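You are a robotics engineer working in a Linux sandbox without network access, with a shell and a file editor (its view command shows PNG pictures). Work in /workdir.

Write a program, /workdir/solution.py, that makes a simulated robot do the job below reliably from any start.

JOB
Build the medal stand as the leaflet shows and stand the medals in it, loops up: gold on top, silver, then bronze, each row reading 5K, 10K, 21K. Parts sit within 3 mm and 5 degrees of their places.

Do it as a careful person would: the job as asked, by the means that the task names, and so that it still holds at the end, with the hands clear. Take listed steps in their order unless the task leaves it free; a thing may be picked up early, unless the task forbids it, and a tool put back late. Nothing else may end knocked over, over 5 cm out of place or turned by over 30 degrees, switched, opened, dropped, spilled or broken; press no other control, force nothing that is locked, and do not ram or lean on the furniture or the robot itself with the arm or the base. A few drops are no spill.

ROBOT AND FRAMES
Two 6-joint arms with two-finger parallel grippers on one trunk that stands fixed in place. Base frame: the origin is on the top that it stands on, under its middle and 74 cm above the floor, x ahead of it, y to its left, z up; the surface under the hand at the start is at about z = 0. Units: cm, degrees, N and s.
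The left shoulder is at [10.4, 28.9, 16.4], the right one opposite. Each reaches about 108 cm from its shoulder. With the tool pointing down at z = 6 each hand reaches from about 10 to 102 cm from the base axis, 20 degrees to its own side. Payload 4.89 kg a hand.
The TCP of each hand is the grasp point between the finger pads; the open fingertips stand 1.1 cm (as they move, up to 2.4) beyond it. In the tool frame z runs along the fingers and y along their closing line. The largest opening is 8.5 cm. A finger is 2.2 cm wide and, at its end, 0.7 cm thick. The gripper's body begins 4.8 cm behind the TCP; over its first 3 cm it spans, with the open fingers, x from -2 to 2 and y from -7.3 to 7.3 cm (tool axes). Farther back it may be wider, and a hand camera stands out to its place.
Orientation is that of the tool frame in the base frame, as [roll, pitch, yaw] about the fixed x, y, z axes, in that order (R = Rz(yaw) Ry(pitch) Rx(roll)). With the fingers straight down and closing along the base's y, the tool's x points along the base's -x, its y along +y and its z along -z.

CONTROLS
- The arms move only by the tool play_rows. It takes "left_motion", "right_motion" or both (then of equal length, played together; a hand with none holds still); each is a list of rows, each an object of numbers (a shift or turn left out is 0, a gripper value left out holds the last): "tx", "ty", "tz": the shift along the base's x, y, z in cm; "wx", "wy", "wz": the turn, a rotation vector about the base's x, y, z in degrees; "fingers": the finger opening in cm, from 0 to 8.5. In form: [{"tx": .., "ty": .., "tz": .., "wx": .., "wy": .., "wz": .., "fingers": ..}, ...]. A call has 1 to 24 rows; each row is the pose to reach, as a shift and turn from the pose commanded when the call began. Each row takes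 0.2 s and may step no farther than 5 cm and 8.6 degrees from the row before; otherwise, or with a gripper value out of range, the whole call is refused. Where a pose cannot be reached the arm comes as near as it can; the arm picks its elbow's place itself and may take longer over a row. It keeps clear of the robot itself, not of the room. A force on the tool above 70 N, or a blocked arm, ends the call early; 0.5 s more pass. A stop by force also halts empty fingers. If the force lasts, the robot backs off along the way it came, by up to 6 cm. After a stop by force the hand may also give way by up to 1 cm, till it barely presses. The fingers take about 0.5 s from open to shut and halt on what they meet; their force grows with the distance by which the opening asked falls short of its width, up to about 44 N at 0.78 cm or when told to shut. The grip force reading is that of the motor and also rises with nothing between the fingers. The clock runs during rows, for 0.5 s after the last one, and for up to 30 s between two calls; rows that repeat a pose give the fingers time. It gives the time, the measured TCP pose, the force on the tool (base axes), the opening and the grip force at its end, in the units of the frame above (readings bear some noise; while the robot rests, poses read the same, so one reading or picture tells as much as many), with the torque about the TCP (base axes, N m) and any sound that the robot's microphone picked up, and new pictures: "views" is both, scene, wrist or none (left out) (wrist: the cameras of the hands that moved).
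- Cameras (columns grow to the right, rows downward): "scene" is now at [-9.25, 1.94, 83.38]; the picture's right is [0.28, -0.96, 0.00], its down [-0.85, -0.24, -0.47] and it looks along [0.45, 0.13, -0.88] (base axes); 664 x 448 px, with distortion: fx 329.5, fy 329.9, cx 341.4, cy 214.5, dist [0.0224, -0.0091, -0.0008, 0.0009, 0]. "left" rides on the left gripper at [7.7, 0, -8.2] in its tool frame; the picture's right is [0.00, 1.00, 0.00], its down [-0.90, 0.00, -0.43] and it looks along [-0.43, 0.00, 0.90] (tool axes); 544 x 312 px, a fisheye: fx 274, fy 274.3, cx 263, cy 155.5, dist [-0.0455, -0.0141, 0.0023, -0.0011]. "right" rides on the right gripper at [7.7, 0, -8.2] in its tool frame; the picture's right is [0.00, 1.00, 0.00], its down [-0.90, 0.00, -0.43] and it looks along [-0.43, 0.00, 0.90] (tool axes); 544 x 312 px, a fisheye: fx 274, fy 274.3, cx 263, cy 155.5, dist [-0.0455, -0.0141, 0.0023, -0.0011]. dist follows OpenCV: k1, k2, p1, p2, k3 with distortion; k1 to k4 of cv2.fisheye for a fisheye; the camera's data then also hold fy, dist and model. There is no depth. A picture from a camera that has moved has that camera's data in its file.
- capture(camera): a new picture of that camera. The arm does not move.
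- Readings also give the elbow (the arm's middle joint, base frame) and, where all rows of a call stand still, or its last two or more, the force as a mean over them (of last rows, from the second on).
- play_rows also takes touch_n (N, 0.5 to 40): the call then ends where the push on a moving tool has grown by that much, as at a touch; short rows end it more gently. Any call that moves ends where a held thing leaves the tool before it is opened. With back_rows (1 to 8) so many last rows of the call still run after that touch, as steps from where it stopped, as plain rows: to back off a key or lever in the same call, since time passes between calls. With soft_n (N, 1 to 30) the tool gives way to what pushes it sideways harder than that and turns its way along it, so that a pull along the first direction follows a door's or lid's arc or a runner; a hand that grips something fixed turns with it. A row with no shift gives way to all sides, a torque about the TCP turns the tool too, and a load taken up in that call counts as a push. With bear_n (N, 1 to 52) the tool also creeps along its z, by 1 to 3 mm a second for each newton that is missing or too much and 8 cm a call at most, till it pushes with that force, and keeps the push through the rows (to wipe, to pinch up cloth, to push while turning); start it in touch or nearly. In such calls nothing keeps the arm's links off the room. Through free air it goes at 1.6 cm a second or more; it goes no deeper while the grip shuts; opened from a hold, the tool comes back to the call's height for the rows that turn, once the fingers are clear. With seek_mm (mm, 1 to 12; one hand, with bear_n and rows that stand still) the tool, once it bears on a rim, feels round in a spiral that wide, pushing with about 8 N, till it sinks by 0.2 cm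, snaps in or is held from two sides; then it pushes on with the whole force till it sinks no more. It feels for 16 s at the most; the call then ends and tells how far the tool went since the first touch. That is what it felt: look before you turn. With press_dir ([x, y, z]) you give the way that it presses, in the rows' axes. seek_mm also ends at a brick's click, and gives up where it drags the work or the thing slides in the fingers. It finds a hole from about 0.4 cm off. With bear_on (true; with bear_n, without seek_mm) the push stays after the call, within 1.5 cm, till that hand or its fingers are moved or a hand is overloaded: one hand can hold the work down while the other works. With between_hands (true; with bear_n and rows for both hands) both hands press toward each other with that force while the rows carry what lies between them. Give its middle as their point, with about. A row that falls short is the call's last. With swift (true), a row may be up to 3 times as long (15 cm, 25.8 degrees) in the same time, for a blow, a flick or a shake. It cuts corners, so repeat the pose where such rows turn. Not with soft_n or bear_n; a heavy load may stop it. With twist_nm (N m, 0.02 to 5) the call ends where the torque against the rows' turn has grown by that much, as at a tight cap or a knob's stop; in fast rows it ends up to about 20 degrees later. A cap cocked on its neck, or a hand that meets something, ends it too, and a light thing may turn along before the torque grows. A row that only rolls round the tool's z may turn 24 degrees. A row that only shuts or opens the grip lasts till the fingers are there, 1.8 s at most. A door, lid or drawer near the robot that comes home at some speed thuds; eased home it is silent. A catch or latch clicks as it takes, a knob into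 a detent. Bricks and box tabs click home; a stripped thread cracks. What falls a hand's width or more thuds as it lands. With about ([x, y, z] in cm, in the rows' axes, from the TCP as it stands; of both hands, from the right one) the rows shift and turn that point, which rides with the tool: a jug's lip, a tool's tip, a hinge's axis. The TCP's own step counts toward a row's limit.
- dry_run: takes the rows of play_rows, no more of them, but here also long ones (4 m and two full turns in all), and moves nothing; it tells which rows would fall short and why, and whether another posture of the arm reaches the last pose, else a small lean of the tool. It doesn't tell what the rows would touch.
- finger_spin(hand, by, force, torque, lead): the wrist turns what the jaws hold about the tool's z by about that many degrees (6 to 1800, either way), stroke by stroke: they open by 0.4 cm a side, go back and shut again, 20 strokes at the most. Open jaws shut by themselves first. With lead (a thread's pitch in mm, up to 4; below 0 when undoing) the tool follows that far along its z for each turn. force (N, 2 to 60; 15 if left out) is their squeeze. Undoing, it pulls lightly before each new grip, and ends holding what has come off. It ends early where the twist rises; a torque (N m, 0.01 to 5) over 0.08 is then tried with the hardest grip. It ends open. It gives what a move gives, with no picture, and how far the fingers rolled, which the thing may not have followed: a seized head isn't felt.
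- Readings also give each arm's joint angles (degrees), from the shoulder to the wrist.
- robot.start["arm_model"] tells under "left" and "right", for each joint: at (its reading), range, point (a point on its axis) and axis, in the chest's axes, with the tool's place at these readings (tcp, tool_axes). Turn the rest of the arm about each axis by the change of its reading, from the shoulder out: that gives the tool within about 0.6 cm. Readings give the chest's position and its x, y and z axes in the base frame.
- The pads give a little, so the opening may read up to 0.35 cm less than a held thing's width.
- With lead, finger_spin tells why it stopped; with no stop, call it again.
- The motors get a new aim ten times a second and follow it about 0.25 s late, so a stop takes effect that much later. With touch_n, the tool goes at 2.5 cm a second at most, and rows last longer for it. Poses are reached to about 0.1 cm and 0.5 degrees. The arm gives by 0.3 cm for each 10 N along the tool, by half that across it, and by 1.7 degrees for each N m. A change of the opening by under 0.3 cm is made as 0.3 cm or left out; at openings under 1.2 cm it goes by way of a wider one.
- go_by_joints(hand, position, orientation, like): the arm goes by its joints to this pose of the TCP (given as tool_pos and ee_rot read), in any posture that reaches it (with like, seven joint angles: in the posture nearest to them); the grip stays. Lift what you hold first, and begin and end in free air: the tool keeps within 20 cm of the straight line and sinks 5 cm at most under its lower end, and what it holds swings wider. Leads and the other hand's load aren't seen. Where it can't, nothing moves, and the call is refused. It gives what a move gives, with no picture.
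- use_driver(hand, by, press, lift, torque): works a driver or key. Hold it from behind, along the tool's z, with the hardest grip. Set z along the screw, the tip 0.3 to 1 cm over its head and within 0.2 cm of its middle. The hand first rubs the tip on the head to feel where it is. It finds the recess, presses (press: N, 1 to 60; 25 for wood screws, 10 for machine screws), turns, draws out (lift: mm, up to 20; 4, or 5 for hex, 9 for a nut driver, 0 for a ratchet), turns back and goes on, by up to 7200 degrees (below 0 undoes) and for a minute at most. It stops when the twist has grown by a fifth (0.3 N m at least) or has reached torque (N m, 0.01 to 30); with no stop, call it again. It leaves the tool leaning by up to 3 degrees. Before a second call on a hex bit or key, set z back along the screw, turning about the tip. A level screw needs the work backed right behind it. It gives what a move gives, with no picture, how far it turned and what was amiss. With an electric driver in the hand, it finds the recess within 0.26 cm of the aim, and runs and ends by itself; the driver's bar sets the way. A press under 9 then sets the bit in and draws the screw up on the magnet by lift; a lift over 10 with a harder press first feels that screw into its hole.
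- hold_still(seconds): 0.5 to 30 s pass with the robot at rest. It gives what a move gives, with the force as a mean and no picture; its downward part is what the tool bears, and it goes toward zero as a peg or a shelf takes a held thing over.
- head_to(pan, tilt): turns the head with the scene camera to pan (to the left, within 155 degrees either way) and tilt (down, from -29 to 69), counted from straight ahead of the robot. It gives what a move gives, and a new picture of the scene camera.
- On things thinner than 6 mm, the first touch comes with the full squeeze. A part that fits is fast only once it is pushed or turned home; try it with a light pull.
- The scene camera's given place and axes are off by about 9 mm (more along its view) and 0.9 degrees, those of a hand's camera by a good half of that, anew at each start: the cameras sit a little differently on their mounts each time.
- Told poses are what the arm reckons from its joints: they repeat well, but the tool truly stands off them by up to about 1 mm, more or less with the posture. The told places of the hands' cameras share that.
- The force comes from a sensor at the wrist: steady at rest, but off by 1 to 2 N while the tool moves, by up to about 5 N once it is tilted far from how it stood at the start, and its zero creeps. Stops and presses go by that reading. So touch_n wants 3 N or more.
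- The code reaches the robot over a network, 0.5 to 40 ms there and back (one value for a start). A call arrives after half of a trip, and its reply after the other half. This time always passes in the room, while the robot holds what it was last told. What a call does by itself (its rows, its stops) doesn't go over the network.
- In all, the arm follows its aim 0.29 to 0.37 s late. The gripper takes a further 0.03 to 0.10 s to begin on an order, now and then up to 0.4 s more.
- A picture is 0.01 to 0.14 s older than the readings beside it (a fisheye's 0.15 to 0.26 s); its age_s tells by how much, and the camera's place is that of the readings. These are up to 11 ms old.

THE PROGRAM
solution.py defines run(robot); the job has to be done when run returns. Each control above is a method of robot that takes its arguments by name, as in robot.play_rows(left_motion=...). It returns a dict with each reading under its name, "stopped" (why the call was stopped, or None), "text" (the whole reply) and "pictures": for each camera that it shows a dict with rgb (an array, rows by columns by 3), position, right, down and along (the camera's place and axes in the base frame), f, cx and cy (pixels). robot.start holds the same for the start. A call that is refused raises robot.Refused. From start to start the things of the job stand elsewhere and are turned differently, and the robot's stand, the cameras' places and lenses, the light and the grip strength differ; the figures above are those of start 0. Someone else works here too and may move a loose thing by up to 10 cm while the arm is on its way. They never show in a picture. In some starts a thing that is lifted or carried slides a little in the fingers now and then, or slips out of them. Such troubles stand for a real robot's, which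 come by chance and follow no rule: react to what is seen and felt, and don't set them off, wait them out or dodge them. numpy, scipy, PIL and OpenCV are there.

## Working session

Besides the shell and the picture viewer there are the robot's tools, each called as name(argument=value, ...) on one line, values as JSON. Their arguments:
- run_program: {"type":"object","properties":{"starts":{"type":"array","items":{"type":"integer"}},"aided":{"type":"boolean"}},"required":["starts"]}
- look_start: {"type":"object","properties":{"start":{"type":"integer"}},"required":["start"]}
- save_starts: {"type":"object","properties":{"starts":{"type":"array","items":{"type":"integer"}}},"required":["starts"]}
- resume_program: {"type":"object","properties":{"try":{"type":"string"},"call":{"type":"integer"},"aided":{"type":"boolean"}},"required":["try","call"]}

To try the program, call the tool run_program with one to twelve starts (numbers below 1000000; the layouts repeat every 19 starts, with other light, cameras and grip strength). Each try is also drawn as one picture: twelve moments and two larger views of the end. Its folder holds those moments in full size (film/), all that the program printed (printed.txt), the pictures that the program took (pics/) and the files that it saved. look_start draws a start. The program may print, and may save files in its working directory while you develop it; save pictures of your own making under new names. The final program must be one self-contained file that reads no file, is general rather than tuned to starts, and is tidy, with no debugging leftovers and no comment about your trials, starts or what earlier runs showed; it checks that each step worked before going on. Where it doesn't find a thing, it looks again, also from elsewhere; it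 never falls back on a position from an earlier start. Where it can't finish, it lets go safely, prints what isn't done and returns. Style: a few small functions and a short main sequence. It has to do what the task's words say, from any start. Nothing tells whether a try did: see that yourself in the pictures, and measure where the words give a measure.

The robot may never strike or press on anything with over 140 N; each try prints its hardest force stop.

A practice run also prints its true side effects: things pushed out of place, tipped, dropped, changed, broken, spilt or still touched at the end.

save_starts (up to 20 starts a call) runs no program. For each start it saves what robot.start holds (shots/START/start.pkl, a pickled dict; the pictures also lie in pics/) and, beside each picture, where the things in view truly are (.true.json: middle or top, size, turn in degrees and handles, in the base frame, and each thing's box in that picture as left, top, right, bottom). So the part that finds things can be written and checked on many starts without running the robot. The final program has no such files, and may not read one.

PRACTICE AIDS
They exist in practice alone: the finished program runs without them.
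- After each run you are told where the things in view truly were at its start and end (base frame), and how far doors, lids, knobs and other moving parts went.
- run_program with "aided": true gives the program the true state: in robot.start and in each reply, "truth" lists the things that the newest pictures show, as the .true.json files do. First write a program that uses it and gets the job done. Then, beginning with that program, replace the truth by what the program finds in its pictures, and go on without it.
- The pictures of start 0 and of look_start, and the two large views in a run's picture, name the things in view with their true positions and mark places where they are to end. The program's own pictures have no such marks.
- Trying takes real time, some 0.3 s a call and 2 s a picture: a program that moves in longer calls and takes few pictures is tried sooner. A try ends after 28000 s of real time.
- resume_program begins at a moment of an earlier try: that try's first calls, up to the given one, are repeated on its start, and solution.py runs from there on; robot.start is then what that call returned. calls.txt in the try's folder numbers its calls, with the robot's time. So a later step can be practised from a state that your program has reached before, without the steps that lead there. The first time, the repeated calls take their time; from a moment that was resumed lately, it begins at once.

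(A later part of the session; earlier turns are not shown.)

```bash
cd /workdir && wc -l src/*.py dev/*.py && cat src/1_shapes.py src/2_arm.py
```

```text
   208 src/1_shapes.py
   130 src/2_arm.py
   155 src/3_sight.py
   129 src/4_cell.py
   192 src/5_find.py
   224 src/7_handle.py
    30 dev/an_dry.py
    49 dev/an_dry2.py
    28 dev/cam.py
    38 dev/e1.py
    42 dev/e2.py
    29 dev/e3.py
    25 dev/e4.py
    55 dev/e5.py
    25 dev/e6.py
    77 dev/e7.py
    36 dev/kin.py
    52 dev/lib0.py
   121 dev/meas.py
    15 dev/meas2.py
    21 dev/meas3.py
    50 dev/off.py
    16 dev/ortho_scene.py
    30 dev/plan.py
     7 dev/show.py
    19 dev/t1.py
    13 dev/t10.py
    14 dev/t11.py
    26 dev/t12.py
    20 dev/t13.py
    26 dev/t14.py
    12 dev/t15.py
    16 dev/t16.py
    24 dev/t17.py
    22 dev/t18.py
    36 dev/t19.py
    16 dev/t2.py
    22 dev/t20.py
    16 dev/t21.py
    51 dev/t3.py
    24 dev/t4.py
    16 dev/t5.py
    23 dev/t6.py
    22 dev/t7.py
    28 dev/t8.py
    12 dev/t9.py
    12 dev/view.py
    39 dev/wrap.py
  2293 total
"""Builds the medal stand as its leaflet shows and stands the medals in it.

Things are found by colour in the hand cameras' pictures and measured by fitting their edges.
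Units are cm and degrees; poses are 4 x 4 matrices in the base frame.
"""
import itertools

import cv2
import numpy as np
from numpy.linalg import inv, norm
from scipy.ndimage import map_coordinates
from scipy.optimize import linear_sum_assignment
from scipy.spatial.transform import Rotation

X, Y, Z = np.eye(3)


class Trouble(Exception):
    """A step did not work."""


class Astray(Trouble):
    """A part is not where it was thought to be."""


# ---------------------------------------------------------------- poses

def pose(shift=(0, 0, 0), turn=(0, 0, 0)):
    """The pose with this shift and this rotation vector."""
    T = np.eye(4)
    T[:3, :3], T[:3, 3] = cv2.Rodrigues(np.radians(np.asarray(turn, float)))[0], shift
    return T


def flat(x, y, z=0.0, yaw=0.0):
    return pose((x, y, z), yaw * Z)


def raised(T, height):
    return pose(height * Z) @ T


def apply(T, points):
    return np.asarray(points) @ T[:3, :3].T + T[:3, 3]


def turn_of(T):
    return Rotation.from_matrix(T[:3, :3]).as_rotvec(degrees=True)


def yaw_of(T):
    return np.degrees(np.arctan2(T[1, 0], T[0, 0]))


def line(A, B, step=3.5, angle=7.5):
    """Evenly spaced poses from A (left out) to B."""
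    shift, turn = B[:3, 3] - A[:3, 3], turn_of(inv(A) @ B)
    count = max(1, int(np.ceil(max(norm(shift) / step, norm(turn) / angle))))
    return [pose(shift * t) @ A @ pose(turn=turn * t) for t in np.arange(1, count + 1) / count]


DOWN = pose(turn=180 * Y)


# ---------------------------------------------------------------- the kit

def edge_points(a, b, face, other_face, spacing, is_slot=False):
    """Points along an edge: place, direction, both faces' normals (as long as the face is wide), slot flag."""
    count = max(1, int(norm(b - a) / spacing))
    return [[*(a + (b - a) * (i + 0.5) / count), *((b - a) / norm(b - a)), *face, *other_face, is_slot] for i in range(count)]


class Shape:
    """An outline in x and z (anticlockwise) drawn out along y, with slots (x, y, length, width, z) in its top.

    Boxes (x0, x1, z1) from the foot up stand for its bulk. Patches (colour, x, y, length, width, z, weight) tell how it
    looks from above. Holds (x, z, angle) are fingertip places on its faces, pinches (x, z, angle, width) on its rim.
    """

    def __init__(self, outline, thickness, boxes=None, slots=(), patches=(), holds=(), pinches=()):
        corners = np.array([(x, 0, z) for x, z in outline], float)
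        self.corners, self.thickness, self.patches, self.holds, self.pinches = corners, thickness, patches, holds, pinches
        self.length, self.height = np.ptp(corners[:, 0]), corners[:, 2].max()
        boxes = boxes or [(corners[:, 0].min(), corners[:, 0].max(), self.height)]
        self.boxes = [(flat((x0 + x1) / 2, 0, z1 / 2), np.array([x1 - x0, thickness, z1]) / 2) for x0, x1, z1 in boxes]
        edges, half, spacing = [], Y * thickness / 2, min(0.5, thickness / 2)
        for before, a, b in zip(np.roll(corners, 1, 0), corners, np.roll(corners, -1, 0)):
            wall, last_wall = np.cross(Y, b - a), np.cross(Y, a - before)
            for s in (-1, 1):
                edges += edge_points(a + s * half, b + s * half, 2 * s * Y, wall / norm(wall) * thickness, spacing)
            if np.cross(wall, last_wall)[1] > 0.45 * norm(wall) * norm(last_wall):
                edges += edge_points(a - half, a + half, wall, last_wall, spacing)
        for (x, y, length, width, z), s in itertools.product(slots, (-1, 1)):
            middle, along, across = np.array([x, y, z]), X * length / 2, Y * width / 2
            edges += edge_points(middle + s * across - along, middle + s * across + along, Z, -0.01 * s * Y, 0.5, True)
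            edges += edge_points(middle + s * along - across, middle + s * along + across, Z, -0.01 * s * X, 0.25, True)
        self.edges = np.array(edges)


def oblong(length, height):
    return [(-length / 2, 0), (length / 2, 0), (length / 2, height), (-length / 2, height)]


def skyline(steps):
    """The outline and the boxes of a row of blocks (x0, x1, height), given from right to left."""
    top = [corner for x0, x1, z in steps for corner in ((x1, z), (x0, z))]
    return dict(outline=[(steps[-1][0], 0), (steps[0][1], 0)] + top, boxes=steps)


def framed(colour, length, width, z, x=0, y=0):
    """Patches for an oblong of a colour that has other colours round it."""
    return [(colour, x, y, length, width, z, 1), (colour, x, y, length + 3, width + 3, z, -0.9)]


def arc(x, z, radius, angles):
    return [(x + radius * np.cos(a), z + radius * np.sin(a)) for a in np.radians(angles)]


def medal(right_half, top, pinches):
    """A medal from the right half of its outline, bottom to top, with its loop."""
    right_half = list(right_half) + [(1, top), (1, top + 0.7)]
    right_half = [p for p, q in zip(right_half, [(0, -1)] + right_half) if norm(np.subtract(p, q)) > 0.05]
    holds = [(0, top - 1.9, 0)] + [(*arc(0, top / 2, 1.2, [90 - angle])[0], angle) for angle in (-75, 75, -140, 140, 180)]
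    return Shape(right_half + [(-x, z) for x, z in right_half[::-1]], 0.4, holds=holds,
                 pinches=[(0, top / 2, angle, width) for angle, width in pinches] + [(0, top / 2 + 0.35, 90, top + 0.7)])


BASE = Shape(oblong(29, 2), 20, slots=[(-11, 1.5, 1.35, 15.15, 2), (11, 1.5, 1.35, 15.15, 2), (0, -8.5, 11.15, 0.55, 2)],
             patches=framed('walnut', 29, 20, 2))
SIDE = Shape(thickness=1.2, holds=[(2.5, 5.2, 0), (4, 6.5, 0)], pinches=[(0, 3.2, 90, 6.4), (-5, 1.7, 90, 3.4)], **skyline([
    block for x, z in ((5, 10.1), (0, 7.1), (-5, 4.1))
    for block in ((x + 1.375, x + 2.5, z), (x - 1.375, x + 1.375, z - 0.7), (x - 2.5, x - 1.375, z))]))
RAIL = Shape([(-13, 0), (-11.675, 0), (-11.675, 0.7), (-10.325, 0.7), (-10.325, 0), (10.325, 0), (10.325, 0.7),
              (11.675, 0.7), (11.675, 0), (13, 0), (13, 2.8), (-13, 2.8)], 2.6,
             slots=[(x, 0, 4.85, 0.55, 2.8) for x in (-6.4, 0, 6.4)], patches=framed('oak', 26, 2.6, 2.8),
             holds=[(x, z, angle) for z, angle in ((1, 0), (1.8, 180)) for x in (0, -3.2, 3.2)],
             pinches=[(x, 1.4, 90, 2.8) for x in (-3.2, 3.2, -7, 7)])
PLATE = Shape(oblong(11, 3.4), 0.4, holds=[(x, 1.7, angle) for angle in (0, 180) for x in (0, -2.5, 2.5)],
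              pinches=[(x, 1.7, 90, 3.4) for x in (-2.5, 2.5, -4, 4, 0)])
MEDALS = {'5K': medal(arc(0, 2.5, 2.5, np.linspace(-84, 66.4, 13)), 4.98, [(angle, 5) for angle in range(-30, 31, 15)]),
          '10K': medal([(1.4, 0), (2.8, 2.425), (1.4, 4.85)], 4.85, [(-30, 4.85), (30, 4.85), (0, 5.6)]),
          '21K': medal(arc(1.5, 0.8, 0.8, [-90, -68, -45, -22, 0]) + arc(1.5, 3.8, 0.8, [0, 22, 45, 68, 90]), 4.6, [(0, 4.6)])}
SIDE_RACK = Shape(oblong(17, 2), 9.8, slots=[(0, y, 15.2, 1.4, 2) for y in (-2.5, 2.5)],
                  patches=framed('grey', 17, 9.8, 2) + [patch for x, y in itertools.product((0, 2.5, 5), (-2.5, 2.5))
                                                        for patch in framed('teak', 15 - 2 * x, 1.2, 4.2 + 1.2 * x, x, y)])
ROWS, COLUMNS = (-2.5, 2.5, 7.5), (-6.4, 0, 6.4)
MEDAL_RACK = Shape(thickness=20, **skyline([
    (8.7, 10, 0.6), (6.3, 8.7, 2.13), (3.7, 6.3, 0.6), (1.3, 3.7, 2.13), (-1.3, 1.3, 0.6), (-3.7, -1.3, 2.13),
    (-6.3, -3.7, 0.6), (-8.7, -6.3, 1.8), (-10, -8.7, 0.6)]),
    slots=[(-7.5, 0, 0.6, 11.2, 1.8)] + [(x, y, 0.6, 4.85, 2.13) for x in ROWS for y in COLUMNS],
    patches=framed('grey', 20, 20, 2))
LEAFLET = Shape(thickness=42, **skyline([(x, x + 2 if x < 12 else 20, min(26.5, (x + 2) * 1.88)) for x in range(12, -1, -2)]),
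                patches=[('print', 0.47 * up, y, 2.4, width, 0.88 * up, weight) for y, up, width, weight in (
                    (13.5, 22, 8, 1), (5.5, 22, 2, -0.5), (21, 22, 2, -0.5), (-13.7, 22, 8, 0.3), (0, 4.6, 8, 1),
                    (-13.7, 4.6, 11, 1), (-6.5, 4.6, 1.5, -1), (7, 4.6, 3, -1), (-21.5, 4.6, 2, -1))])


class Thing:
    """A shape somewhere: on the table, or on a holder (a thing or an arm) with which it moves."""

    def __init__(self, name, shape, place, holder=None):
        self.name, self.shape, self.place, self.holder = name, shape, place, holder

    @property
    def T(self):
        return self.holder.T @ self.place if self.holder else self.place

    def put(self, T, holder):
        self.place, self.holder = inv(holder.T) @ T if holder else T, holder

    @property
    def root(self):
        return self.holder.root if isinstance(self.holder, Thing) else self

    @property
    def middle(self):
        return apply(self.T, self.shape.height / 2 * Z)

    def rests_on(self, other):
        return self is other or self.holder is other or isinstance(self.holder, Thing) and self.holder.rests_on(other)

    def boxes(self, margin=0.0):
        T = self.T
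        return [(T @ middle, half + margin) for middle, half in self.shape.boxes]


class Seat:
    """A place for a part on a holder (or on the table), how deep it goes in there, and the ways round that will do."""

    def __init__(self, holder, place, depth=0.0, yaws=(0, 180)):
        self.holder, self.place, self.depth, self.yaws = holder, place, depth, yaws

    def at(self, yaw):
        return (self.holder.T if self.holder else np.eye(4)) @ self.place @ flat(0, 0, 0, yaw)


class Kit:
    """The things of the job, with the parts in their racks; where they are on the table has yet to be seen."""

    def __init__(self):
        unseen = flat(0, 0, -100)
        self.base = Thing('base', BASE, unseen)
        self.rails = [Thing('rail', RAIL, unseen) for _ in range(3)]
        self.side_rack, self.medal_rack = Thing('side rack', SIDE_RACK, unseen), Thing('medal rack', MEDAL_RACK, unseen)
        self.sides = [Thing('side', SIDE, flat(0, y, 1), self.side_rack) for y in (2.5, -2.5)]
        self.plate = Thing('title plate', PLATE, flat(-7.5, 0, 0.6, -90), self.medal_rack)
        self.medals = [Thing('medal', MEDALS['5K'], flat(x, y, 0.6, -90), self.medal_rack) for x in ROWS for y in COLUMNS]
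        self.all = [self.base, self.side_rack, self.medal_rack, self.plate, *self.rails, *self.sides, *self.medals]


# ---------------------------------------------------------------- the arms

UPPER_ARM, FOREARM, SIDEWAYS, WRIST, TOOL = 42.5, 39.2, 13.4, 10.0, 24.2
JOINT_LOW, JOINT_HIGH = np.array([-165, -85, 14, -80, -70, -171]), np.array([165, 100, 157, 80, 70, 171])
CAMERA = pose((7.7, 0, -8.2), -25.5 * Y) @ flat(0, 0, 0, 90)
PARKED = np.array([0, -26, 73, 0, 0, 0])
HAND_BALLS = np.array([(0, s * y, z, r) for s in (-1, 1) for y, z, r in ((3.3, -2.7, 0.8), (4.6, -4.6, 0.8), (5.7, -6.4, 0.9),
                                                                        (1.6, -5, 2))]
                      + [(0, 0, -8.7, 3.8), (0, 0, -13, 3.8), (0, 0, -18, 4), (0, 0, -28, 4.2), (5, 0, -10, 1.5), (8.2, 0, -9, 2.5)])
MAST_BALLS = np.array([(0, 0, 2, 5)] + [(x, 0, 10, 3) for x in (-6, -2, 1, 4)]
                      + [(-1 - z / 9, 0, 11 + z, 2.6) for z in range(3, 66, 4)] + [(-9, 0, 83, 9)])


def balls_along(a, b, radius, count):
    return np.c_[np.linspace(a, b, count), np.full(count, radius)]


def moved_balls(T, balls):
    return np.c_[apply(T, balls[:, :3]), balls[:, 3]]


def ball_gap(these, those):
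    return (norm(these[:, None, :3] - those[None, :, :3], axis=2) - these[:, 3:] - those[:, 3]).min()


def box_gap(balls, boxes):
    """The least distance between any of the balls and any of the boxes."""
    if not boxes:
        return np.inf
    T, half = map(np.array, zip(*boxes))
    local = (balls[None, :, :3] - T[:, None, :3, 3]) @ T[:, :3, :3]
    return (norm(np.maximum(np.abs(local) - half[:, None], 0), axis=2) - balls[:, 3]).min()


def fingertips(opening):
    """How far the fingertips stand beyond the TCP."""
    return 1.1 + np.sqrt(5.75 ** 2 - (opening / 2 - 0.57) ** 2) - 4.4


def finger_balls(opening):
    """Balls, in the tool's frame, that fill the fingers at this opening."""
    spots = [(x, 0.35, 0.35) for x in (-0.75, 0, 0.75)] + [(x, back, 0.6) for x in (-0.5, 0.5) for back in (1.3, 2.2, 3.1)]
    return np.array([(x, s * (opening / 2 + r), fingertips(opening) - back, r) for x, back, r in spots + [(0, 4.8, 1.5)] for s in (-1, 1)])


class Arm:
    """One arm: its readings, its kinematics and its moves."""

    def __init__(self, robot, name):
        self.robot, self.name, self.inward = robot, name, 1 if name == 'right' else -1
        self.foot = np.add(robot.start['arm_model'][name]['point'][0], robot.start['chest position'])
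        self.mount, self.gripped = np.eye(4), 0
        self.read(robot.start)

    def read(self, reply):
        self.T = pose(reply[self.name + '_tool_pos'])
        self.T[:3, :3] = Rotation.from_euler('xyz', reply[self.name + '_ee_rot'], degrees=True).as_matrix()
        self.width = reply[self.name + '_width']

    def joints(self, T):
        """Heading, lean, elbow and the three wrist angles for a tool pose; not a number where there are none."""
        reach = T[:3, 3] - TOOL * T[:3, 2] - self.foot
        with np.errstate(invalid='ignore'):
            heading = np.arctan2(reach[1], reach[0]) - self.inward * np.arcsin(SIDEWAYS / norm(reach[:2]))
            out, left = np.array([np.cos(heading), np.sin(heading), 0]), np.array([-np.sin(heading), np.cos(heading), 0])
            link = np.cross(T[:3, 2], left)
            link /= norm(link)
            r, h = (reach - WRIST * link) @ out, reach[2] - WRIST * link[2]
            elbow = np.arccos((r * r + h * h - UPPER_ARM ** 2 - FOREARM ** 2) / (2 * UPPER_ARM * FOREARM))
        lean = np.arctan2(r, h) - np.arctan2(FOREARM * np.sin(elbow), UPPER_ARM + FOREARM * np.cos(elbow))
        return np.degrees([heading, lean, elbow, np.arctan2(link[2], link @ out), np.arcsin(T[:3, 2] @ left),
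                           np.arctan2(-T[:3, 1] @ link, -T[:3, 0] @ link)])

    def body(self, q):
        """The tool pose at these joint angles, and balls that fill the trunk end, the forearm and the hand."""
        swing = flat(*self.foot, q[0])
        inward = self.inward * swing[:3, 1]
        shoulder = self.foot + 13.8 * inward
        elbow = shoulder + UPPER_ARM * (swing @ pose(turn=q[1] * Y))[:3, 2]
        wrist = elbow - 13.1 * inward + FOREARM * (swing @ pose(turn=(q[1] + q[2]) * Y))[:3, 2]
        link = swing @ pose(turn=-q[3] * Y)
        T = link @ pose(turn=q[4] * X) @ pose(turn=q[5] * Z) @ DOWN
        knuckle = wrist + 12.7 * inward + WRIST * link[:3, 0]
        T[:3, 3] = knuckle + TOOL * T[:3, 2]
        near = np.r_[balls_along(self.foot - 13 * Z, self.foot, 6.5, 4), balls_along(self.foot, self.foot + 15.8 * inward, 6, 5),
                     balls_along(shoulder, elbow, 5.2, 11), balls_along(elbow, elbow - 13.1 * inward, 6, 3)]
        fore = np.r_[balls_along(elbow - 13.1 * inward, wrist, 4.2, 9), balls_along(wrist, wrist + 12.7 * inward, 4.2, 3)]
        return T, near, fore, np.r_[balls_along(knuckle - 15 * link[:3, 0], knuckle, 4.2, 4), moved_balls(T, HAND_BALLS)]

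    def balls(self):
        return np.vstack(self.body(self.joints(self.T))[1:])

    def finger_boxes(self):
        """Boxes round the pads and their links, as they stand now."""
        tip, y = fingertips(self.width), self.width / 2
        parts = ((1.1, y + 0.6, 0.6, tip - 1.9, 1.9), (1.5, y + 1.7, 1.7, tip - 5, 1.4), (2, 0, 7.3, tip - 9, 3))
        return [(self.T @ flat(0, s * middle, z), np.array([half_x, half_y, half_z]) + 0.08)
                for half_x, middle, half_y, z, half_z in parts for s in (-1, 1)]

    def rows(self, poses):
        """The poses as shifts and turns from where the tool is."""
        rows, last = [], np.zeros(3)
        for T in poses:
            turn = turn_of(T @ inv(self.T))
            last = min(turn, turn * (1 - 360 / max(norm(turn), 1e-9)), key=lambda w: norm(w - last))
            rows.append(dict(zip(('tx', 'ty', 'tz', 'wx', 'wy', 'wz'), map(float, [*(T[:3, 3] - self.T[:3, 3]), *last]))))
        return rows

    def can_play(self, poses):
        return 'short' not in self.robot.dry_run(**{self.name + '_motion': self.rows(poses)})['text']

    def play(self, poses, fingers=None, **options):
        """Moves through closely spaced poses; tells why it stopped early, if it did."""
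        while poses:
            poses = line(self.T, poses[0], 4.8, 8.3) + poses[1:]
            rows, poses = self.rows(poses[:20]), poses[20:]
            if fingers is not None:
                rows = [dict(row, fingers=fingers) for row in rows]
            reply = self.robot.play_rows(**{self.name + '_motion': rows}, **options)
            self.read(reply)
            if self.width < self.gripped - 0.3 or self.gripped and 'left the tool' in (reply['stopped'] or ''):
                raise Astray('it slipped out of the fingers')
            if reply['stopped']:
                return reply['stopped']

    def move(self, T, fingers=None, step=3.5, rest=2, **options):
        """Moves straight to a pose and rests there for some rows."""
        return self.play(line(self.T, T, step) + [T] * rest, fingers, **options)
```

```bash
cd /workdir && cat src/3_sight.py src/4_cell.py
```

```text
# ---------------------------------------------------------------- seeing

GRID = 0.6
TABLE = np.stack(np.meshgrid(np.arange(-8, 80, GRID), np.arange(-75, 90, GRID), indexing='ij'), -1)


def flat_grid(z):
    return np.c_[TABLE.reshape(-1, 2), np.full(TABLE[..., 0].size, z)]


def behind_boxes(points, eye, boxes):
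    """Which points are hidden from the eye by any of the boxes."""
    hidden = np.zeros(len(points), bool)
    for T, half in boxes:
        start, ray = (points - T[:3, 3]) @ T[:3, :3], (eye - points) @ T[:3, :3] + 1e-9
        a, b = (-half - start) / ray, (half - start) / ray
        enter, leave = np.minimum(a, b).max(1), np.maximum(a, b).min(1)
        hidden |= (leave > np.maximum(enter, 0)) & (enter < 1)
    return hidden


def behind_balls(points, eye, balls):
    ray, offset = points - eye, balls[:, :3] - eye
    far = norm(ray, axis=1, keepdims=True)
    along = np.clip(ray / far @ offset.T, 0, far)
    return ((offset ** 2).sum(1) - along ** 2 < balls[:, 3] ** 2).any(1)


class Shot:
    """A picture of a hand camera, and what of the robot may stand in its way."""

    def __init__(self, picture, arm, other_arm):
        self.lens, self.arm, self.tool, self.width = picture, arm, arm.T, arm.width
        self.image = cv2.GaussianBlur(picture['rgb'].astype(np.float32), (0, 0), 0.6)
        told = pose(picture['position'])
        told[:3, :3] = Rotation.from_matrix(np.array([picture[k] for k in ('right', 'down', 'along')]).T).as_matrix()
        self.on_tool = inv(arm.T) @ told
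        self.fingers = arm.finger_boxes() + other_arm.finger_boxes()
        self.robot = np.r_[arm.body(arm.joints(arm.T))[1], other_arm.balls(), MAST_BALLS]

    @property
    def T(self):
        return self.tool @ self.arm.mount @ self.on_tool

    def project(self, points):
        local, k = apply(inv(self.T), points), self.lens['dist']
        radius = norm(local[:, :2], axis=1) + 1e-9
        angle = np.minimum(np.arctan2(radius, local[:, 2]), 1.3)
        bent = angle * np.polyval([*k[3::-1], 1], angle ** 2) / radius
        return local[:, :2] * bent[:, None] * (self.lens['f'], self.lens['fy']) + (self.lens['cx'], self.lens['cy'])

    def sees(self, points, boxes=()):
        """Which points lie in the picture with neither the robot nor a box in front."""
        pixel, eye = self.project(points), self.T[:3, 3]
        seen = ((pixel > 6) & (pixel < np.array(self.image.shape[1::-1]) - 7)).all(1)
        seen &= norm(pixel - (self.lens['cx'], self.lens['cy']), axis=1) < 0.9 * self.lens['f']
        seen[seen] = ~behind_balls(points[seen], eye, self.robot)
        seen[seen] = ~behind_boxes(points[seen], eye, self.fingers + list(boxes))
        return seen

    def colours(self, points):
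        pixel = self.project(points).T[::-1]
        return np.transpose([map_coordinates(self.image[..., i], pixel, order=1, mode='nearest') for i in range(3)]) + 1

    def tints(self, points):
        """Brightness, red over green and green over blue at these points, as logarithms and against the table's."""
        table = flat_grid(0)[::17]
        table = self.colours(table[self.sees(table) & (norm(table[:, :2] - (35, 0), axis=1) < 65)])
        r, g, b = np.log(self.colours(points) / np.median(table[table.sum(1) >= np.median(table.sum(1))], 0)).T
        return np.c_[(r + g + b) / 3, r - g, g - b]

    def edges_of(self, thing, things):
        """Which edge points of a thing should show clearly."""
        edges = placed_edges(thing, slice(None))
        ray = self.T[:3, 3] - edges[:, :3]
        far = norm(ray, axis=1)
        steep = norm(np.cross(ray, edges[:, 3:6]), axis=1) / far
        narrow, wide = np.sort([(ray * edges[:, i:i + 3]).sum(1) for i in (6, 9)], 0) * self.lens['f'] / (far ** 2 * steep + 1e-6)
        clear = (wide > 2.5) & ((narrow < 0.6) | (narrow > 2.5)) & (steep > 0.4) & (edges[:, 2] > 0.15)
        boxes = [box for other in things if other is not thing for box in other.boxes(0.15)]
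        if len(thing.shape.boxes) > 1:
            boxes += thing.boxes(-0.02)
        clear[clear] = self.sees(edges[clear, :3], boxes)
        return clear

    def find_edges(self, edges, reach):
        """For each edge point: how many pixels off the picture's edge lies, its contrast, and pixels per cm of shift."""
        points = edges[:, :3]
        pixel = self.project(points)
        slopes = np.stack([self.project(points + 0.01 * axis) - pixel for axis in (X, Y, Z)], 2) / 0.01
        along = np.einsum('nij,nj->ni', slopes, edges[:, 3:6])
        along /= norm(along, axis=1, keepdims=True)
        across = along[:, ::-1] * (1, -1)
        slope = np.einsum('ni,nij->nj', across, slopes)
        offsets = np.arange(-reach - 1, reach + 1.1, 0.25)
        grid = pixel[:, None] + offsets[:, None] * across[:, None]
        profile = sum(cv2.remap(self.image, np.float32(grid + s * along[:, None]), None, cv2.INTER_CUBIC,
                                borderMode=cv2.BORDER_REPLICATE) for s in (-1, 0, 1)) / 3
        change = (profile[:, 4:] - profile[:, :-4]) / (profile.mean((1, 2), keepdims=True) + 20)
        contrast, offsets = norm(change, axis=2), offsets[3:-3]
        left, middle, right = contrast[:, :-2], contrast[:, 1:-1], contrast[:, 2:]
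        brighter_inside = change.sum(2)[:, 1:-1] * ((slope * edges[:, 9:12]).sum(1) * edges[:, 12])[:, None] > 0
        score = np.where((middle >= left) & (middle > right) & ~brighter_inside, middle * np.exp(-(offsets / reach) ** 2), 0)
        best = np.arange(len(points)), score.argmax(1)
        fine = 0.125 * (left - right)[best] / np.minimum((left - 2 * middle + right)[best], -1e-6)
        return offsets[best[1]] + np.clip(fine, -0.2, 0.2), middle[best] * (score[best] > 0), slope


def twist_slopes(T, points, slope):
    """How far the points move across their edges, in pixels, per cm and per degree that the frame T moves."""
    return np.c_[slope @ T[:3, :3], np.radians(np.cross(points - T[:3, 3], slope) @ T[:3, :3])]


ON_TABLE = (3, 3, 0.04, 0.08, 0.08, 8)
FIXED, MOUNT = (1e-4,) * 6, (0.6, 0.003, 0.6, 0.6, 0.6, 0.6)
FAINT = 0.04


def placed_edges(thing, chosen):
    T, own = thing.T, thing.shape.edges[chosen]
    return np.c_[apply(T, own[:, :3]), (own[:, 3:12].reshape(-1, 3) @ T[:3, :3].T).reshape(-1, 9), own[:, 12]]


def fit(thing, shots, things, leeway=ON_TABLE, reach=6, mount_leeway=FIXED):
    """Moves a thing, with what rests on it, till its edges lie on those in the shots.

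    The leeways say how far it, and the camera on its mount, may be off in their own axes. Returns the share of
    edge points that match, along the thing or across it, whichever is less.
    """
    group = [t for t in things if t.rests_on(thing)]
    stiffness, total = 1 / np.r_[leeway, mount_leeway] ** 2, np.zeros(12)
    for turn, window in enumerate([reach, reach] + [r for r in (10, 7, 5, 3) if r < reach] + [2, 2]):
        if turn % 2 == 0 and window > 2 or turn == 0:
            chosen = [[shot.edges_of(t, things) for t in group] for shot in shots]
        found = []
        for shot, picks in zip(shots, chosen):
            edges = np.vstack([placed_edges(t, pick) for t, pick in zip(group, picks)])
            if len(edges):
                offset, contrast, slope = shot.find_edges(edges, window)
                found.append(np.c_[twist_slopes(thing.T, edges[:, :3], slope), -twist_slopes(shot.tool, edges[:, :3], slope),
                                   offset, contrast, np.abs(edges[:, 3:6] @ thing.T[:3, 0])])
        if not found:
            return 0.0
        found = np.vstack(found)
        slopes, (offset, contrast, lengthwise), step = found[:, :12], found[:, 12:].T, np.zeros(12)
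        for _ in range(6):
            weight = (contrast > FAINT) * np.minimum(contrast / 0.2, 1) / (1 + ((offset - slopes @ step) / (window / 4)) ** 2)
            step = np.linalg.solve(slopes.T * weight @ slopes + np.diag(stiffness), slopes.T * weight @ offset - stiffness * total)
        total += step
        thing.place = thing.place @ pose(step[:3], step[3:6])
        shots[0].arm.mount = pose(step[6:9], step[9:]) @ shots[0].arm.mount
    match = (contrast > FAINT) & (np.abs(offset - slopes @ step) < 1)
    return min(match[part].sum() / (part.sum() + 2) for part in (lengthwise > 0.7, lengthwise <= 0.7))


# ---------------------------------------------------------------- getting about

NOTHING = np.zeros((0, 4))
SLIDE = 1.5


def outline_balls(shape, T):
    """Balls along the rim of a shape at a pose."""
    radius = max(shape.thickness * 0.7, 0.8)
    return moved_balls(T, np.vstack([balls_along(a, b, radius, 1 + int(norm(b - a) / 1.5))
                                     for a, b in zip(shape.corners, np.roll(shape.corners, 1, 0))]))


def thinned(poses, count):
    return [poses[i] for i in np.unique(np.linspace(0, len(poses) - 1, count).round().astype(int))]


class Cell:
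    """Both arms, and what is known of the things on the table."""

    def __init__(self, robot):
        self.robot, self.things = robot, []
        self.arms, self.active = (Arm(robot, 'left'), Arm(robot, 'right')), None

    def other(self, arm):
        return self.arms[arm is self.arms[0]]

    def held(self, arm):
        return next((t for t in self.things if t.holder is arm), None)

    def shoot(self, arm):
        return Shot(self.robot.capture(camera=arm.name)['pictures'][arm.name], arm, self.other(arm))

    def boxes(self, *but):
        """The boxes of all things but these and what rests on them."""
        return [box for t in self.things if not any(t.rests_on(other) for other in but if other) for box in t.boxes()]

    def load(self, part, grip):
        """Balls, in the tool's frame, for a part in a grip and for what rests on it, and for where it may slide to."""
        balls = np.vstack([outline_balls(t.shape, inv(part.T @ grip) @ t.T) for t in self.things if t.rests_on(part)])
        return np.r_[balls, balls + (0, 0, SLIDE, 0)]

    def clearance(self, arm, joints, load=NOTHING, partner=None, part=None):
        """The least room that the arm, its load and its fingers have at any of these joint angles."""
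        joints = np.reshape(joints, (-1, 6))
        if not ((joints >= JOINT_LOW) & (joints <= JOINT_HIGH)).all():
            return -np.inf
        partner = np.r_[self.other(arm).balls() if partner is None else partner, MAST_BALLS]
        room, balls = np.inf, []
        for q in joints:
            T, near, fore, hand = arm.body(q)
            hand = np.r_[hand, moved_balls(T, load)]
            room = min(room, ball_gap(hand, near) - 1)
            balls += [near[4:], fore, hand]
        balls = np.vstack(balls)
        side_wall = max([73] + [t.T[1, 3] + 20 for t in self.things if not isinstance(t.root.holder, Arm)])
        return min(room, ball_gap(balls, partner) - 0.5, box_gap(balls, self.boxes(part, arm)) + 1, (balls[:, 2] - balls[:, 3]).min(),
                   side_wall + 2 - (balls[:, 1] + balls[:, 3]).max(), 85 - (balls[:, 0] + balls[:, 3]).max())

    def route(self, arm, start, goal, load=NOTHING, partner=None, part=None):
        """Poses from start to goal: straight up till all is above the parts, over by the joints, straight down."""
        load, best = np.r_[load, finger_balls(arm.width)], (0.3, None, None)
        parts = [t for t in self.things if t.shape.holds and not isinstance(t.root.holder, Arm) and t is not part]
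        tallest = max([0] + [t.T[2, 3] + t.shape.height for t in parts])
        least = [max(0, tallest + 1.5 - (moved_balls(T, load)[:, 2] - load[:, 3]).min()) for T in (start, goal)]
        for height in (0, 22, 28, 36, 46, 57):
            top, over = (raised(T, max(up, height - T[2, 3])) for T, up in zip((start, goal), least))
            a, b = arm.joints(top), arm.joints(over)
            if np.isnan(a + b).any():
                continue
            sweep = np.abs(b - a)
            joints = np.linspace(a, b, 2 + int(max(sweep[0] + sweep[3:].sum(), 2 * sweep[:3].max()) / 7))
            upright = [arm.joints(T) for T in line(start, top, 5) + line(goal, over, 5)]
            room = min(self.clearance(arm, joints, load, partner, part), self.clearance(arm, upright, NOTHING, partner, part) + 1)
            if room - height / 60 > best[0]:
                best = room - height / 60, top, joints
            if room > 2.5:
                break
        if best[1] is None:
            return None
        poses = [start]
        for T in [best[1]] + [arm.body(q)[0] for q in best[2][1:]] + [goal]:
            poses += line(poses[-1], T, 4.5, 8)
        return poses

    def go(self, arm, goal, fingers=None):
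        """Takes the tool to a pose by a clear way, if there is one."""
        part = self.held(arm)
        poses = self.route(arm, arm.T, goal, self.load(part, inv(part.place)) if part else NOTHING)
        if poses is None or not arm.can_play(thinned(poses, 24)):
            return False
        stopped = arm.play(poses[1:] + [goal] * 2, fingers)
        if stopped:
            raise Trouble(f'the {arm.name} arm was stopped on its way: {stopped}')
        return True

    def park(self, arm):
        """Folds the arm upright, turned inward as far as it can go."""
        for heading in (90, 60, 30, 0, -30, -60):
            goal = arm.body(PARKED + (arm.inward * heading, 0, 0, 0, 0, 0))[0]
            if norm(goal - arm.T) < 1 or self.go(arm, goal):
                return

    def use(self, arm):
        """Gets the other arm out of this one's way."""
        if arm is not self.active:
            self.park(self.other(arm))
            self.active = arm

    def view(self, target, *eyes):
        """A picture of a point from one of these places, by whichever empty hand gets there best; None if neither does."""
        options, leans = [], (0 * X, 20 * X, -20 * X, 20 * Y, -20 * Y)
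        for arm, eye, yaw, lean in itertools.product(self.arms, eyes, range(0, 360, 15), leans):
            T = flat(*eye, yaw) @ pose(turn=lean) @ DOWN @ pose(-CAMERA[:3, 3])
            x, y, z = apply(inv(T @ CAMERA), target)
            across, down, joints = np.degrees(np.arctan2(x, z)), np.degrees(np.arctan2(y, z)), arm.joints(T)
            if abs(across) < 33 and -22 < down < 3 and not self.held(arm) \
                    and self.clearance(arm, joints, finger_balls(arm.width), NOTHING) > 2:
                travel = np.abs(joints - arm.joints(arm.T)).max() if arm is self.active else 400
                options.append((abs(down + 10) + 0.3 * abs(across) + 0.2 * norm(lean) + 0.2 * travel, arm, T))
        for _, arm, T in sorted(options, key=lambda option: option[0])[:8]:
            self.use(arm)
            if self.go(arm, T):
                return self.shoot(arm)

    def views(self, target, *eye_groups):
        return [shot for shot in (self.view(target, *eyes) for eyes in eye_groups) if shot]
```

```bash
cd /workdir && cat src/5_find.py
```

```text
# ---------------------------------------------------------------- finding

TINTS = {'walnut': ((-0.85, 0.26, 0.18), (0.35, 0.07, 0.08)), 'oak': ((-0.45, 0.22, 0.37), (0.3, 0.06, 0.09)),
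         'teak': ((-1, 0.35, 0.42), (0.5, 0.08, 0.13)), 'grey': ((-1.1, -0.04, -0.09), (0.45, 0.07, 0.08)),
         'print': ((-0.9, 0.25, 0.3), (0.5, 0.13, 0.2))}


def colour_map(shots, colour, z):
    """How well the table's places, at a height, show a colour in the shots."""
    points, (mean, spread) = flat_grid(z), TINTS[colour]
    weights = np.array([shot.sees(points) / norm(points - shot.T[:3, 3], axis=1) ** 2 for shot in shots])
    likeness = np.array([np.exp(-(((shot.tints(points) - mean) / spread) ** 2).sum(1) / 2) for shot in shots])
    return np.float32((weights * likeness).sum(0) / (weights.sum(0) + 2e-5)).reshape(TABLE.shape[:2])


def candidates(shape, shots, yaws=np.arange(0, 360, 3)):
    """Places on the table where the colours suit a shape, the best first."""
    maps = {key: colour_map(shots, *key) for key in {(patch[0], patch[5]) for patch in shape.patches}}
    span, scores = np.arange(-42, 43) * GRID, []
    for yaw in yaws:
        u, v = np.moveaxis(np.stack(np.meshgrid(span, span, indexing='ij'), -1) @ flat(0, 0, 0, yaw)[:2, :2], -1, 0)
        kernels = dict.fromkeys(maps, 0)
        for colour, x, y, length, width, z, weight in shape.patches:
            inside = np.clip(np.minimum(length / 2 - abs(u - x), width / 2 - abs(v - y)) / GRID + 0.5, 0, 1)
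            kernels[colour, z] += weight * inside / inside.sum()
        scores.append(sum(cv2.filter2D(maps[key], -1, np.float32(kernels[key]), borderType=cv2.BORDER_CONSTANT) for key in maps))
    score, turn = np.max(scores, 0).ravel(), yaws[np.argmax(scores, 0)].ravel()
    while score.max() > 0.03:
        T = flat(*flat_grid(0)[score.argmax()], turn[score.argmax()])
        yield T
        x, y, _ = np.abs(apply(inv(T), flat_grid(0)).T)
        score[(x < shape.length * 0.7) & (y < shape.thickness * 0.7)] = 0


def fit_best(thing, places, shots, things, **options):
    """Fits a thing from each of some places, and leaves it where it matches best."""
    tried, arm, mount = [], shots[0].arm, shots[0].arm.mount
    for thing.place in places:
        arm.mount = mount
        tried.append((fit(thing, shots, things, **options), thing.place, arm.mount))
    match, thing.place, arm.mount = max(tried, key=lambda result: result[0])
    return match


def turns(T, count):
    return [T @ flat(0, 0, 0, yaw) for yaw in np.arange(count) * 360 / count]


def locate(cell, thing, shots):
    """Finds a thing that stands on the table; tells how well it matches."""
    count = {RAIL: 1, MEDAL_RACK: 4}.get(thing.shape, 2)
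    others = [t.T for t in cell.things if t.shape is thing.shape and t is not thing]
    best = 0, thing.place
    for T in itertools.islice(candidates(thing.shape, shots), 5):
        if all(norm((inv(other) @ T)[:2, 3] / (12, 1.8)) > 1 for other in others):
            match = fit_best(thing, turns(T, count), shots, cell.things, reach=9)
            best = max(best, (match, thing.place), key=lambda result: result[0])
            if match > 0.65:
                break
    thing.place = best[1]
    print(' locate', thing.name, round(best[0], 2), thing.place[:2, 3].round(1))
    return best[0]


def centre_camera(arm, shots):
    """Shifts the camera on its mount till the two fingers mirror each other in its pictures."""
    across, reach = np.arange(-150, 151) * 0.02, np.arange(75)
    pads = np.array([(1.1, y, z) for z in fingertips(arm.width) - np.arange(0.5, 3.3, 0.2) for y in across])
    shade = np.median([np.log(shot.colours(apply(shot.tool, pads)).sum(1)).reshape(-1, len(across)) for shot in shots], 0)
    middle = min(range(90, 211), key=lambda i: np.abs(shade[:, i + reach] - shade[:, i - reach]).mean())
    arm.mount = flat(0, -across[middle]) @ arm.mount


def look_over(cell, arm, base, shift):
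    """Pictures of the table by one hand; closer ones of the base tell how its camera sits."""
    cell.things = [Thing('unseen', Shape(oblong(40, 27), 150), flat(60, 0))]
    cell.use(arm)
    shots = [cell.shoot(arm) for x, y in ((30, 55), (30, 25), (52, 10), (30, -5))
             if cell.go(arm, flat(x + shift, shift - arm.inward * y, 48) @ pose(turn=15 * Y) @ DOWN, 1.2)]
    place = next(candidates(BASE, shots), None) if shots else None
    if place is None:
        return []
    cell.things = [base]
    joints = arm.joints(flat(*place[:2, 3], 26) @ DOWN)
    shots += [cell.shoot(arm) for spin in (120, 0, -120) if cell.go(arm, arm.body(np.r_[joints[:5], spin])[0])]
    centre_camera(arm, shots)
    match = fit_best(base, turns(place, 2), shots, cell.things, reach=20, mount_leeway=MOUNT)
    print('base', len(shots), round(match, 2))
    return shots if match > 0.8 else []


def survey(cell, kit):
    """Finds the things on the table, looking again from elsewhere as long as one is missing."""
    for shift in (0, 4, -4):
        by_hand = [look_over(cell, arm, kit.base, shift) for arm in cell.arms[::-1]]
        shots = sum(by_hand, [])
        if all(by_hand):
            cell.things = [kit.base] + [Thing('leaflet', LEAFLET, T) for T in
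                                        itertools.islice(candidates(LEAFLET, shots, np.arange(-60, 61, 3)), 1)]
            for thing in [kit.side_rack, kit.medal_rack] + kit.rails:
                cell.things += [t for t in kit.all if t.rests_on(thing)]
                if locate(cell, thing, shots) < 0.6:
                    break
            else:
                return
    raise Trouble('not all things were found')


METALS = {'gold': (0.24, 0.95), 'silver': (-0.04, -0.09), 'bronze': (0.5, 0.5)}
GLYPHS = {'0': [(0, 76), (-24, 55), (-24, -55), (0, -76), (24, -55), (24, 55), (0, 76)],
          '1': [(-28, 50), (0, 75), (0, -75)],
          '2': [(-25, 45), (0, 76), (25, 45), (-25, -73), (33, -73)],
          '5': [(28, 74), (-22, 74), (-25, 10), (5, 25), (25, 0), (25, -55), (0, -76), (-26, -50)],
          'K': [(0, 78), (0, -78), (0, -15), (52, 78), (20, 15), (55, -78)]}


def lettering(text, places):
    """A picture, a millimetre to the pixel, of glyphs at these places."""
    page = np.ones((240, 300), np.float32)
    for glyph, x in zip(text, places):
        cv2.polylines(page, [np.int32(GLYPHS[glyph]) * (1, -1) + (150 + x, 120)], False, 0, 22)
    return cv2.GaussianBlur(cv2.resize(page, (30, 24), interpolation=cv2.INTER_AREA), (0, 0), 0.9)


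PRINTS = {'5K': lettering('5K', (-49, 20)), '10K': lettering('10K', (-89, -17, 55)), '21K': lettering('21K', (-84, 6, 56))}


def face_of(thing, shot, race):
    """The places on a standing medal's near face, row by row, round where this race would be printed."""
    side = np.sign(apply(inv(thing.T), shot.T[:3, 3])[1])
    x, z = np.meshgrid(side * (16.5 - np.arange(34)) / 10, MEDALS[race].height / 2 + 1 - np.arange(23) / 10)
    return apply(thing.T, np.stack([x, np.full(x.shape, 0.2 * side), z], -1))


def print_match(thing, shot, race):
    """How well a standing medal shows the print of this race."""
    face = face_of(thing, shot, race)
    shade, page = np.log(shot.colours(face.reshape(-1, 3)).sum(1)).reshape(face.shape[:2]), PRINTS[race][:19]
    return cv2.matchTemplate(shade - shade.mean(1, keepdims=True), page - page.mean(1, keepdims=True), cv2.TM_CCOEFF_NORMED).max()


def read_medals(cell, kit):
    """Tells each medal's metal by its colour and its race by its print."""
    rack, kinds = kit.medal_rack, list(itertools.product(METALS, MEDALS))
    for shift in (0, 6, -6):
        shots = cell.views(apply(rack.T, (2.5, 0, 3)), *(apply(rack.T, [(x, y + shift, 22) for y in (0, -5, 5)]) for x in (-16, 22)))
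        if not shots or fit_best(rack, turns(rack.T, 2), shots, cell.things) < 0.4:
            find_moved(cell, rack)
            continue
        tints = [np.median([np.median(shot.tints(face_of(t, shot, '5K')[:10, 8:26].reshape(-1, 3)), 0) for shot in shots], 0)
                 for t in kit.medals]
        matches = np.array([[max(print_match(t, shot, race) for shot in shots) for _, race in kinds] for t in kit.medals])
        chosen = linear_sum_assignment([[norm(tint[1:] - METALS[metal]) for metal, _ in kinds] for tint in tints] - matches)
        print('medals', len(shots), chosen[1], matches[chosen].round(2))
        if matches[chosen].min() > 0.65:
            for thing, kind in zip(kit.medals, chosen[1]):
                thing.name, thing.shape = '%s %s medal' % kinds[kind], MEDALS[kinds[kind][1]]
            return
    raise Trouble('the medals could not be told apart')


def around(point, distance, height, bearings):
    return [point + (distance * np.cos(a), distance * np.sin(a), height) for a in np.radians(bearings)]


def find_moved(cell, thing):
    """Finds a thing on the table that is no longer where it was."""
    spot = thing.middle
    for first in (0, 90, 45):
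        shots = cell.views(spot, *(around(spot, 14, 44, first + turn + np.array([0, -30, 30])) for turn in (0, 180)))
        if shots and locate(cell, thing, shots) > 0.55:
            return
    raise Trouble(f'the {thing.name} was not found again')


SEATED = (0.03, 0.1, 0.03, 0.3, 0.1, 0.5)


def look_at(cell, shot, thing):
    """Measures afresh a thing that should be in view, and what it rests on; tells whether that is still there."""
    root, before = thing.root, thing.root.place
    root.place = flat(*root.T[:2, 3], 0, yaw_of(root.T))
    match = fit(root, [shot], cell.things)
    print('  look', root.name, round(match, 2), (root.place - before)[:3, 3].round(2))
    if match < 0.28 or norm((root.place - before)[:3, 3]) > 1:
        root.place = before
        return False
    if thing is not root and thing.shape is RAIL:
        fit(thing, [shot], cell.things, SEATED, 3)
    return True
```

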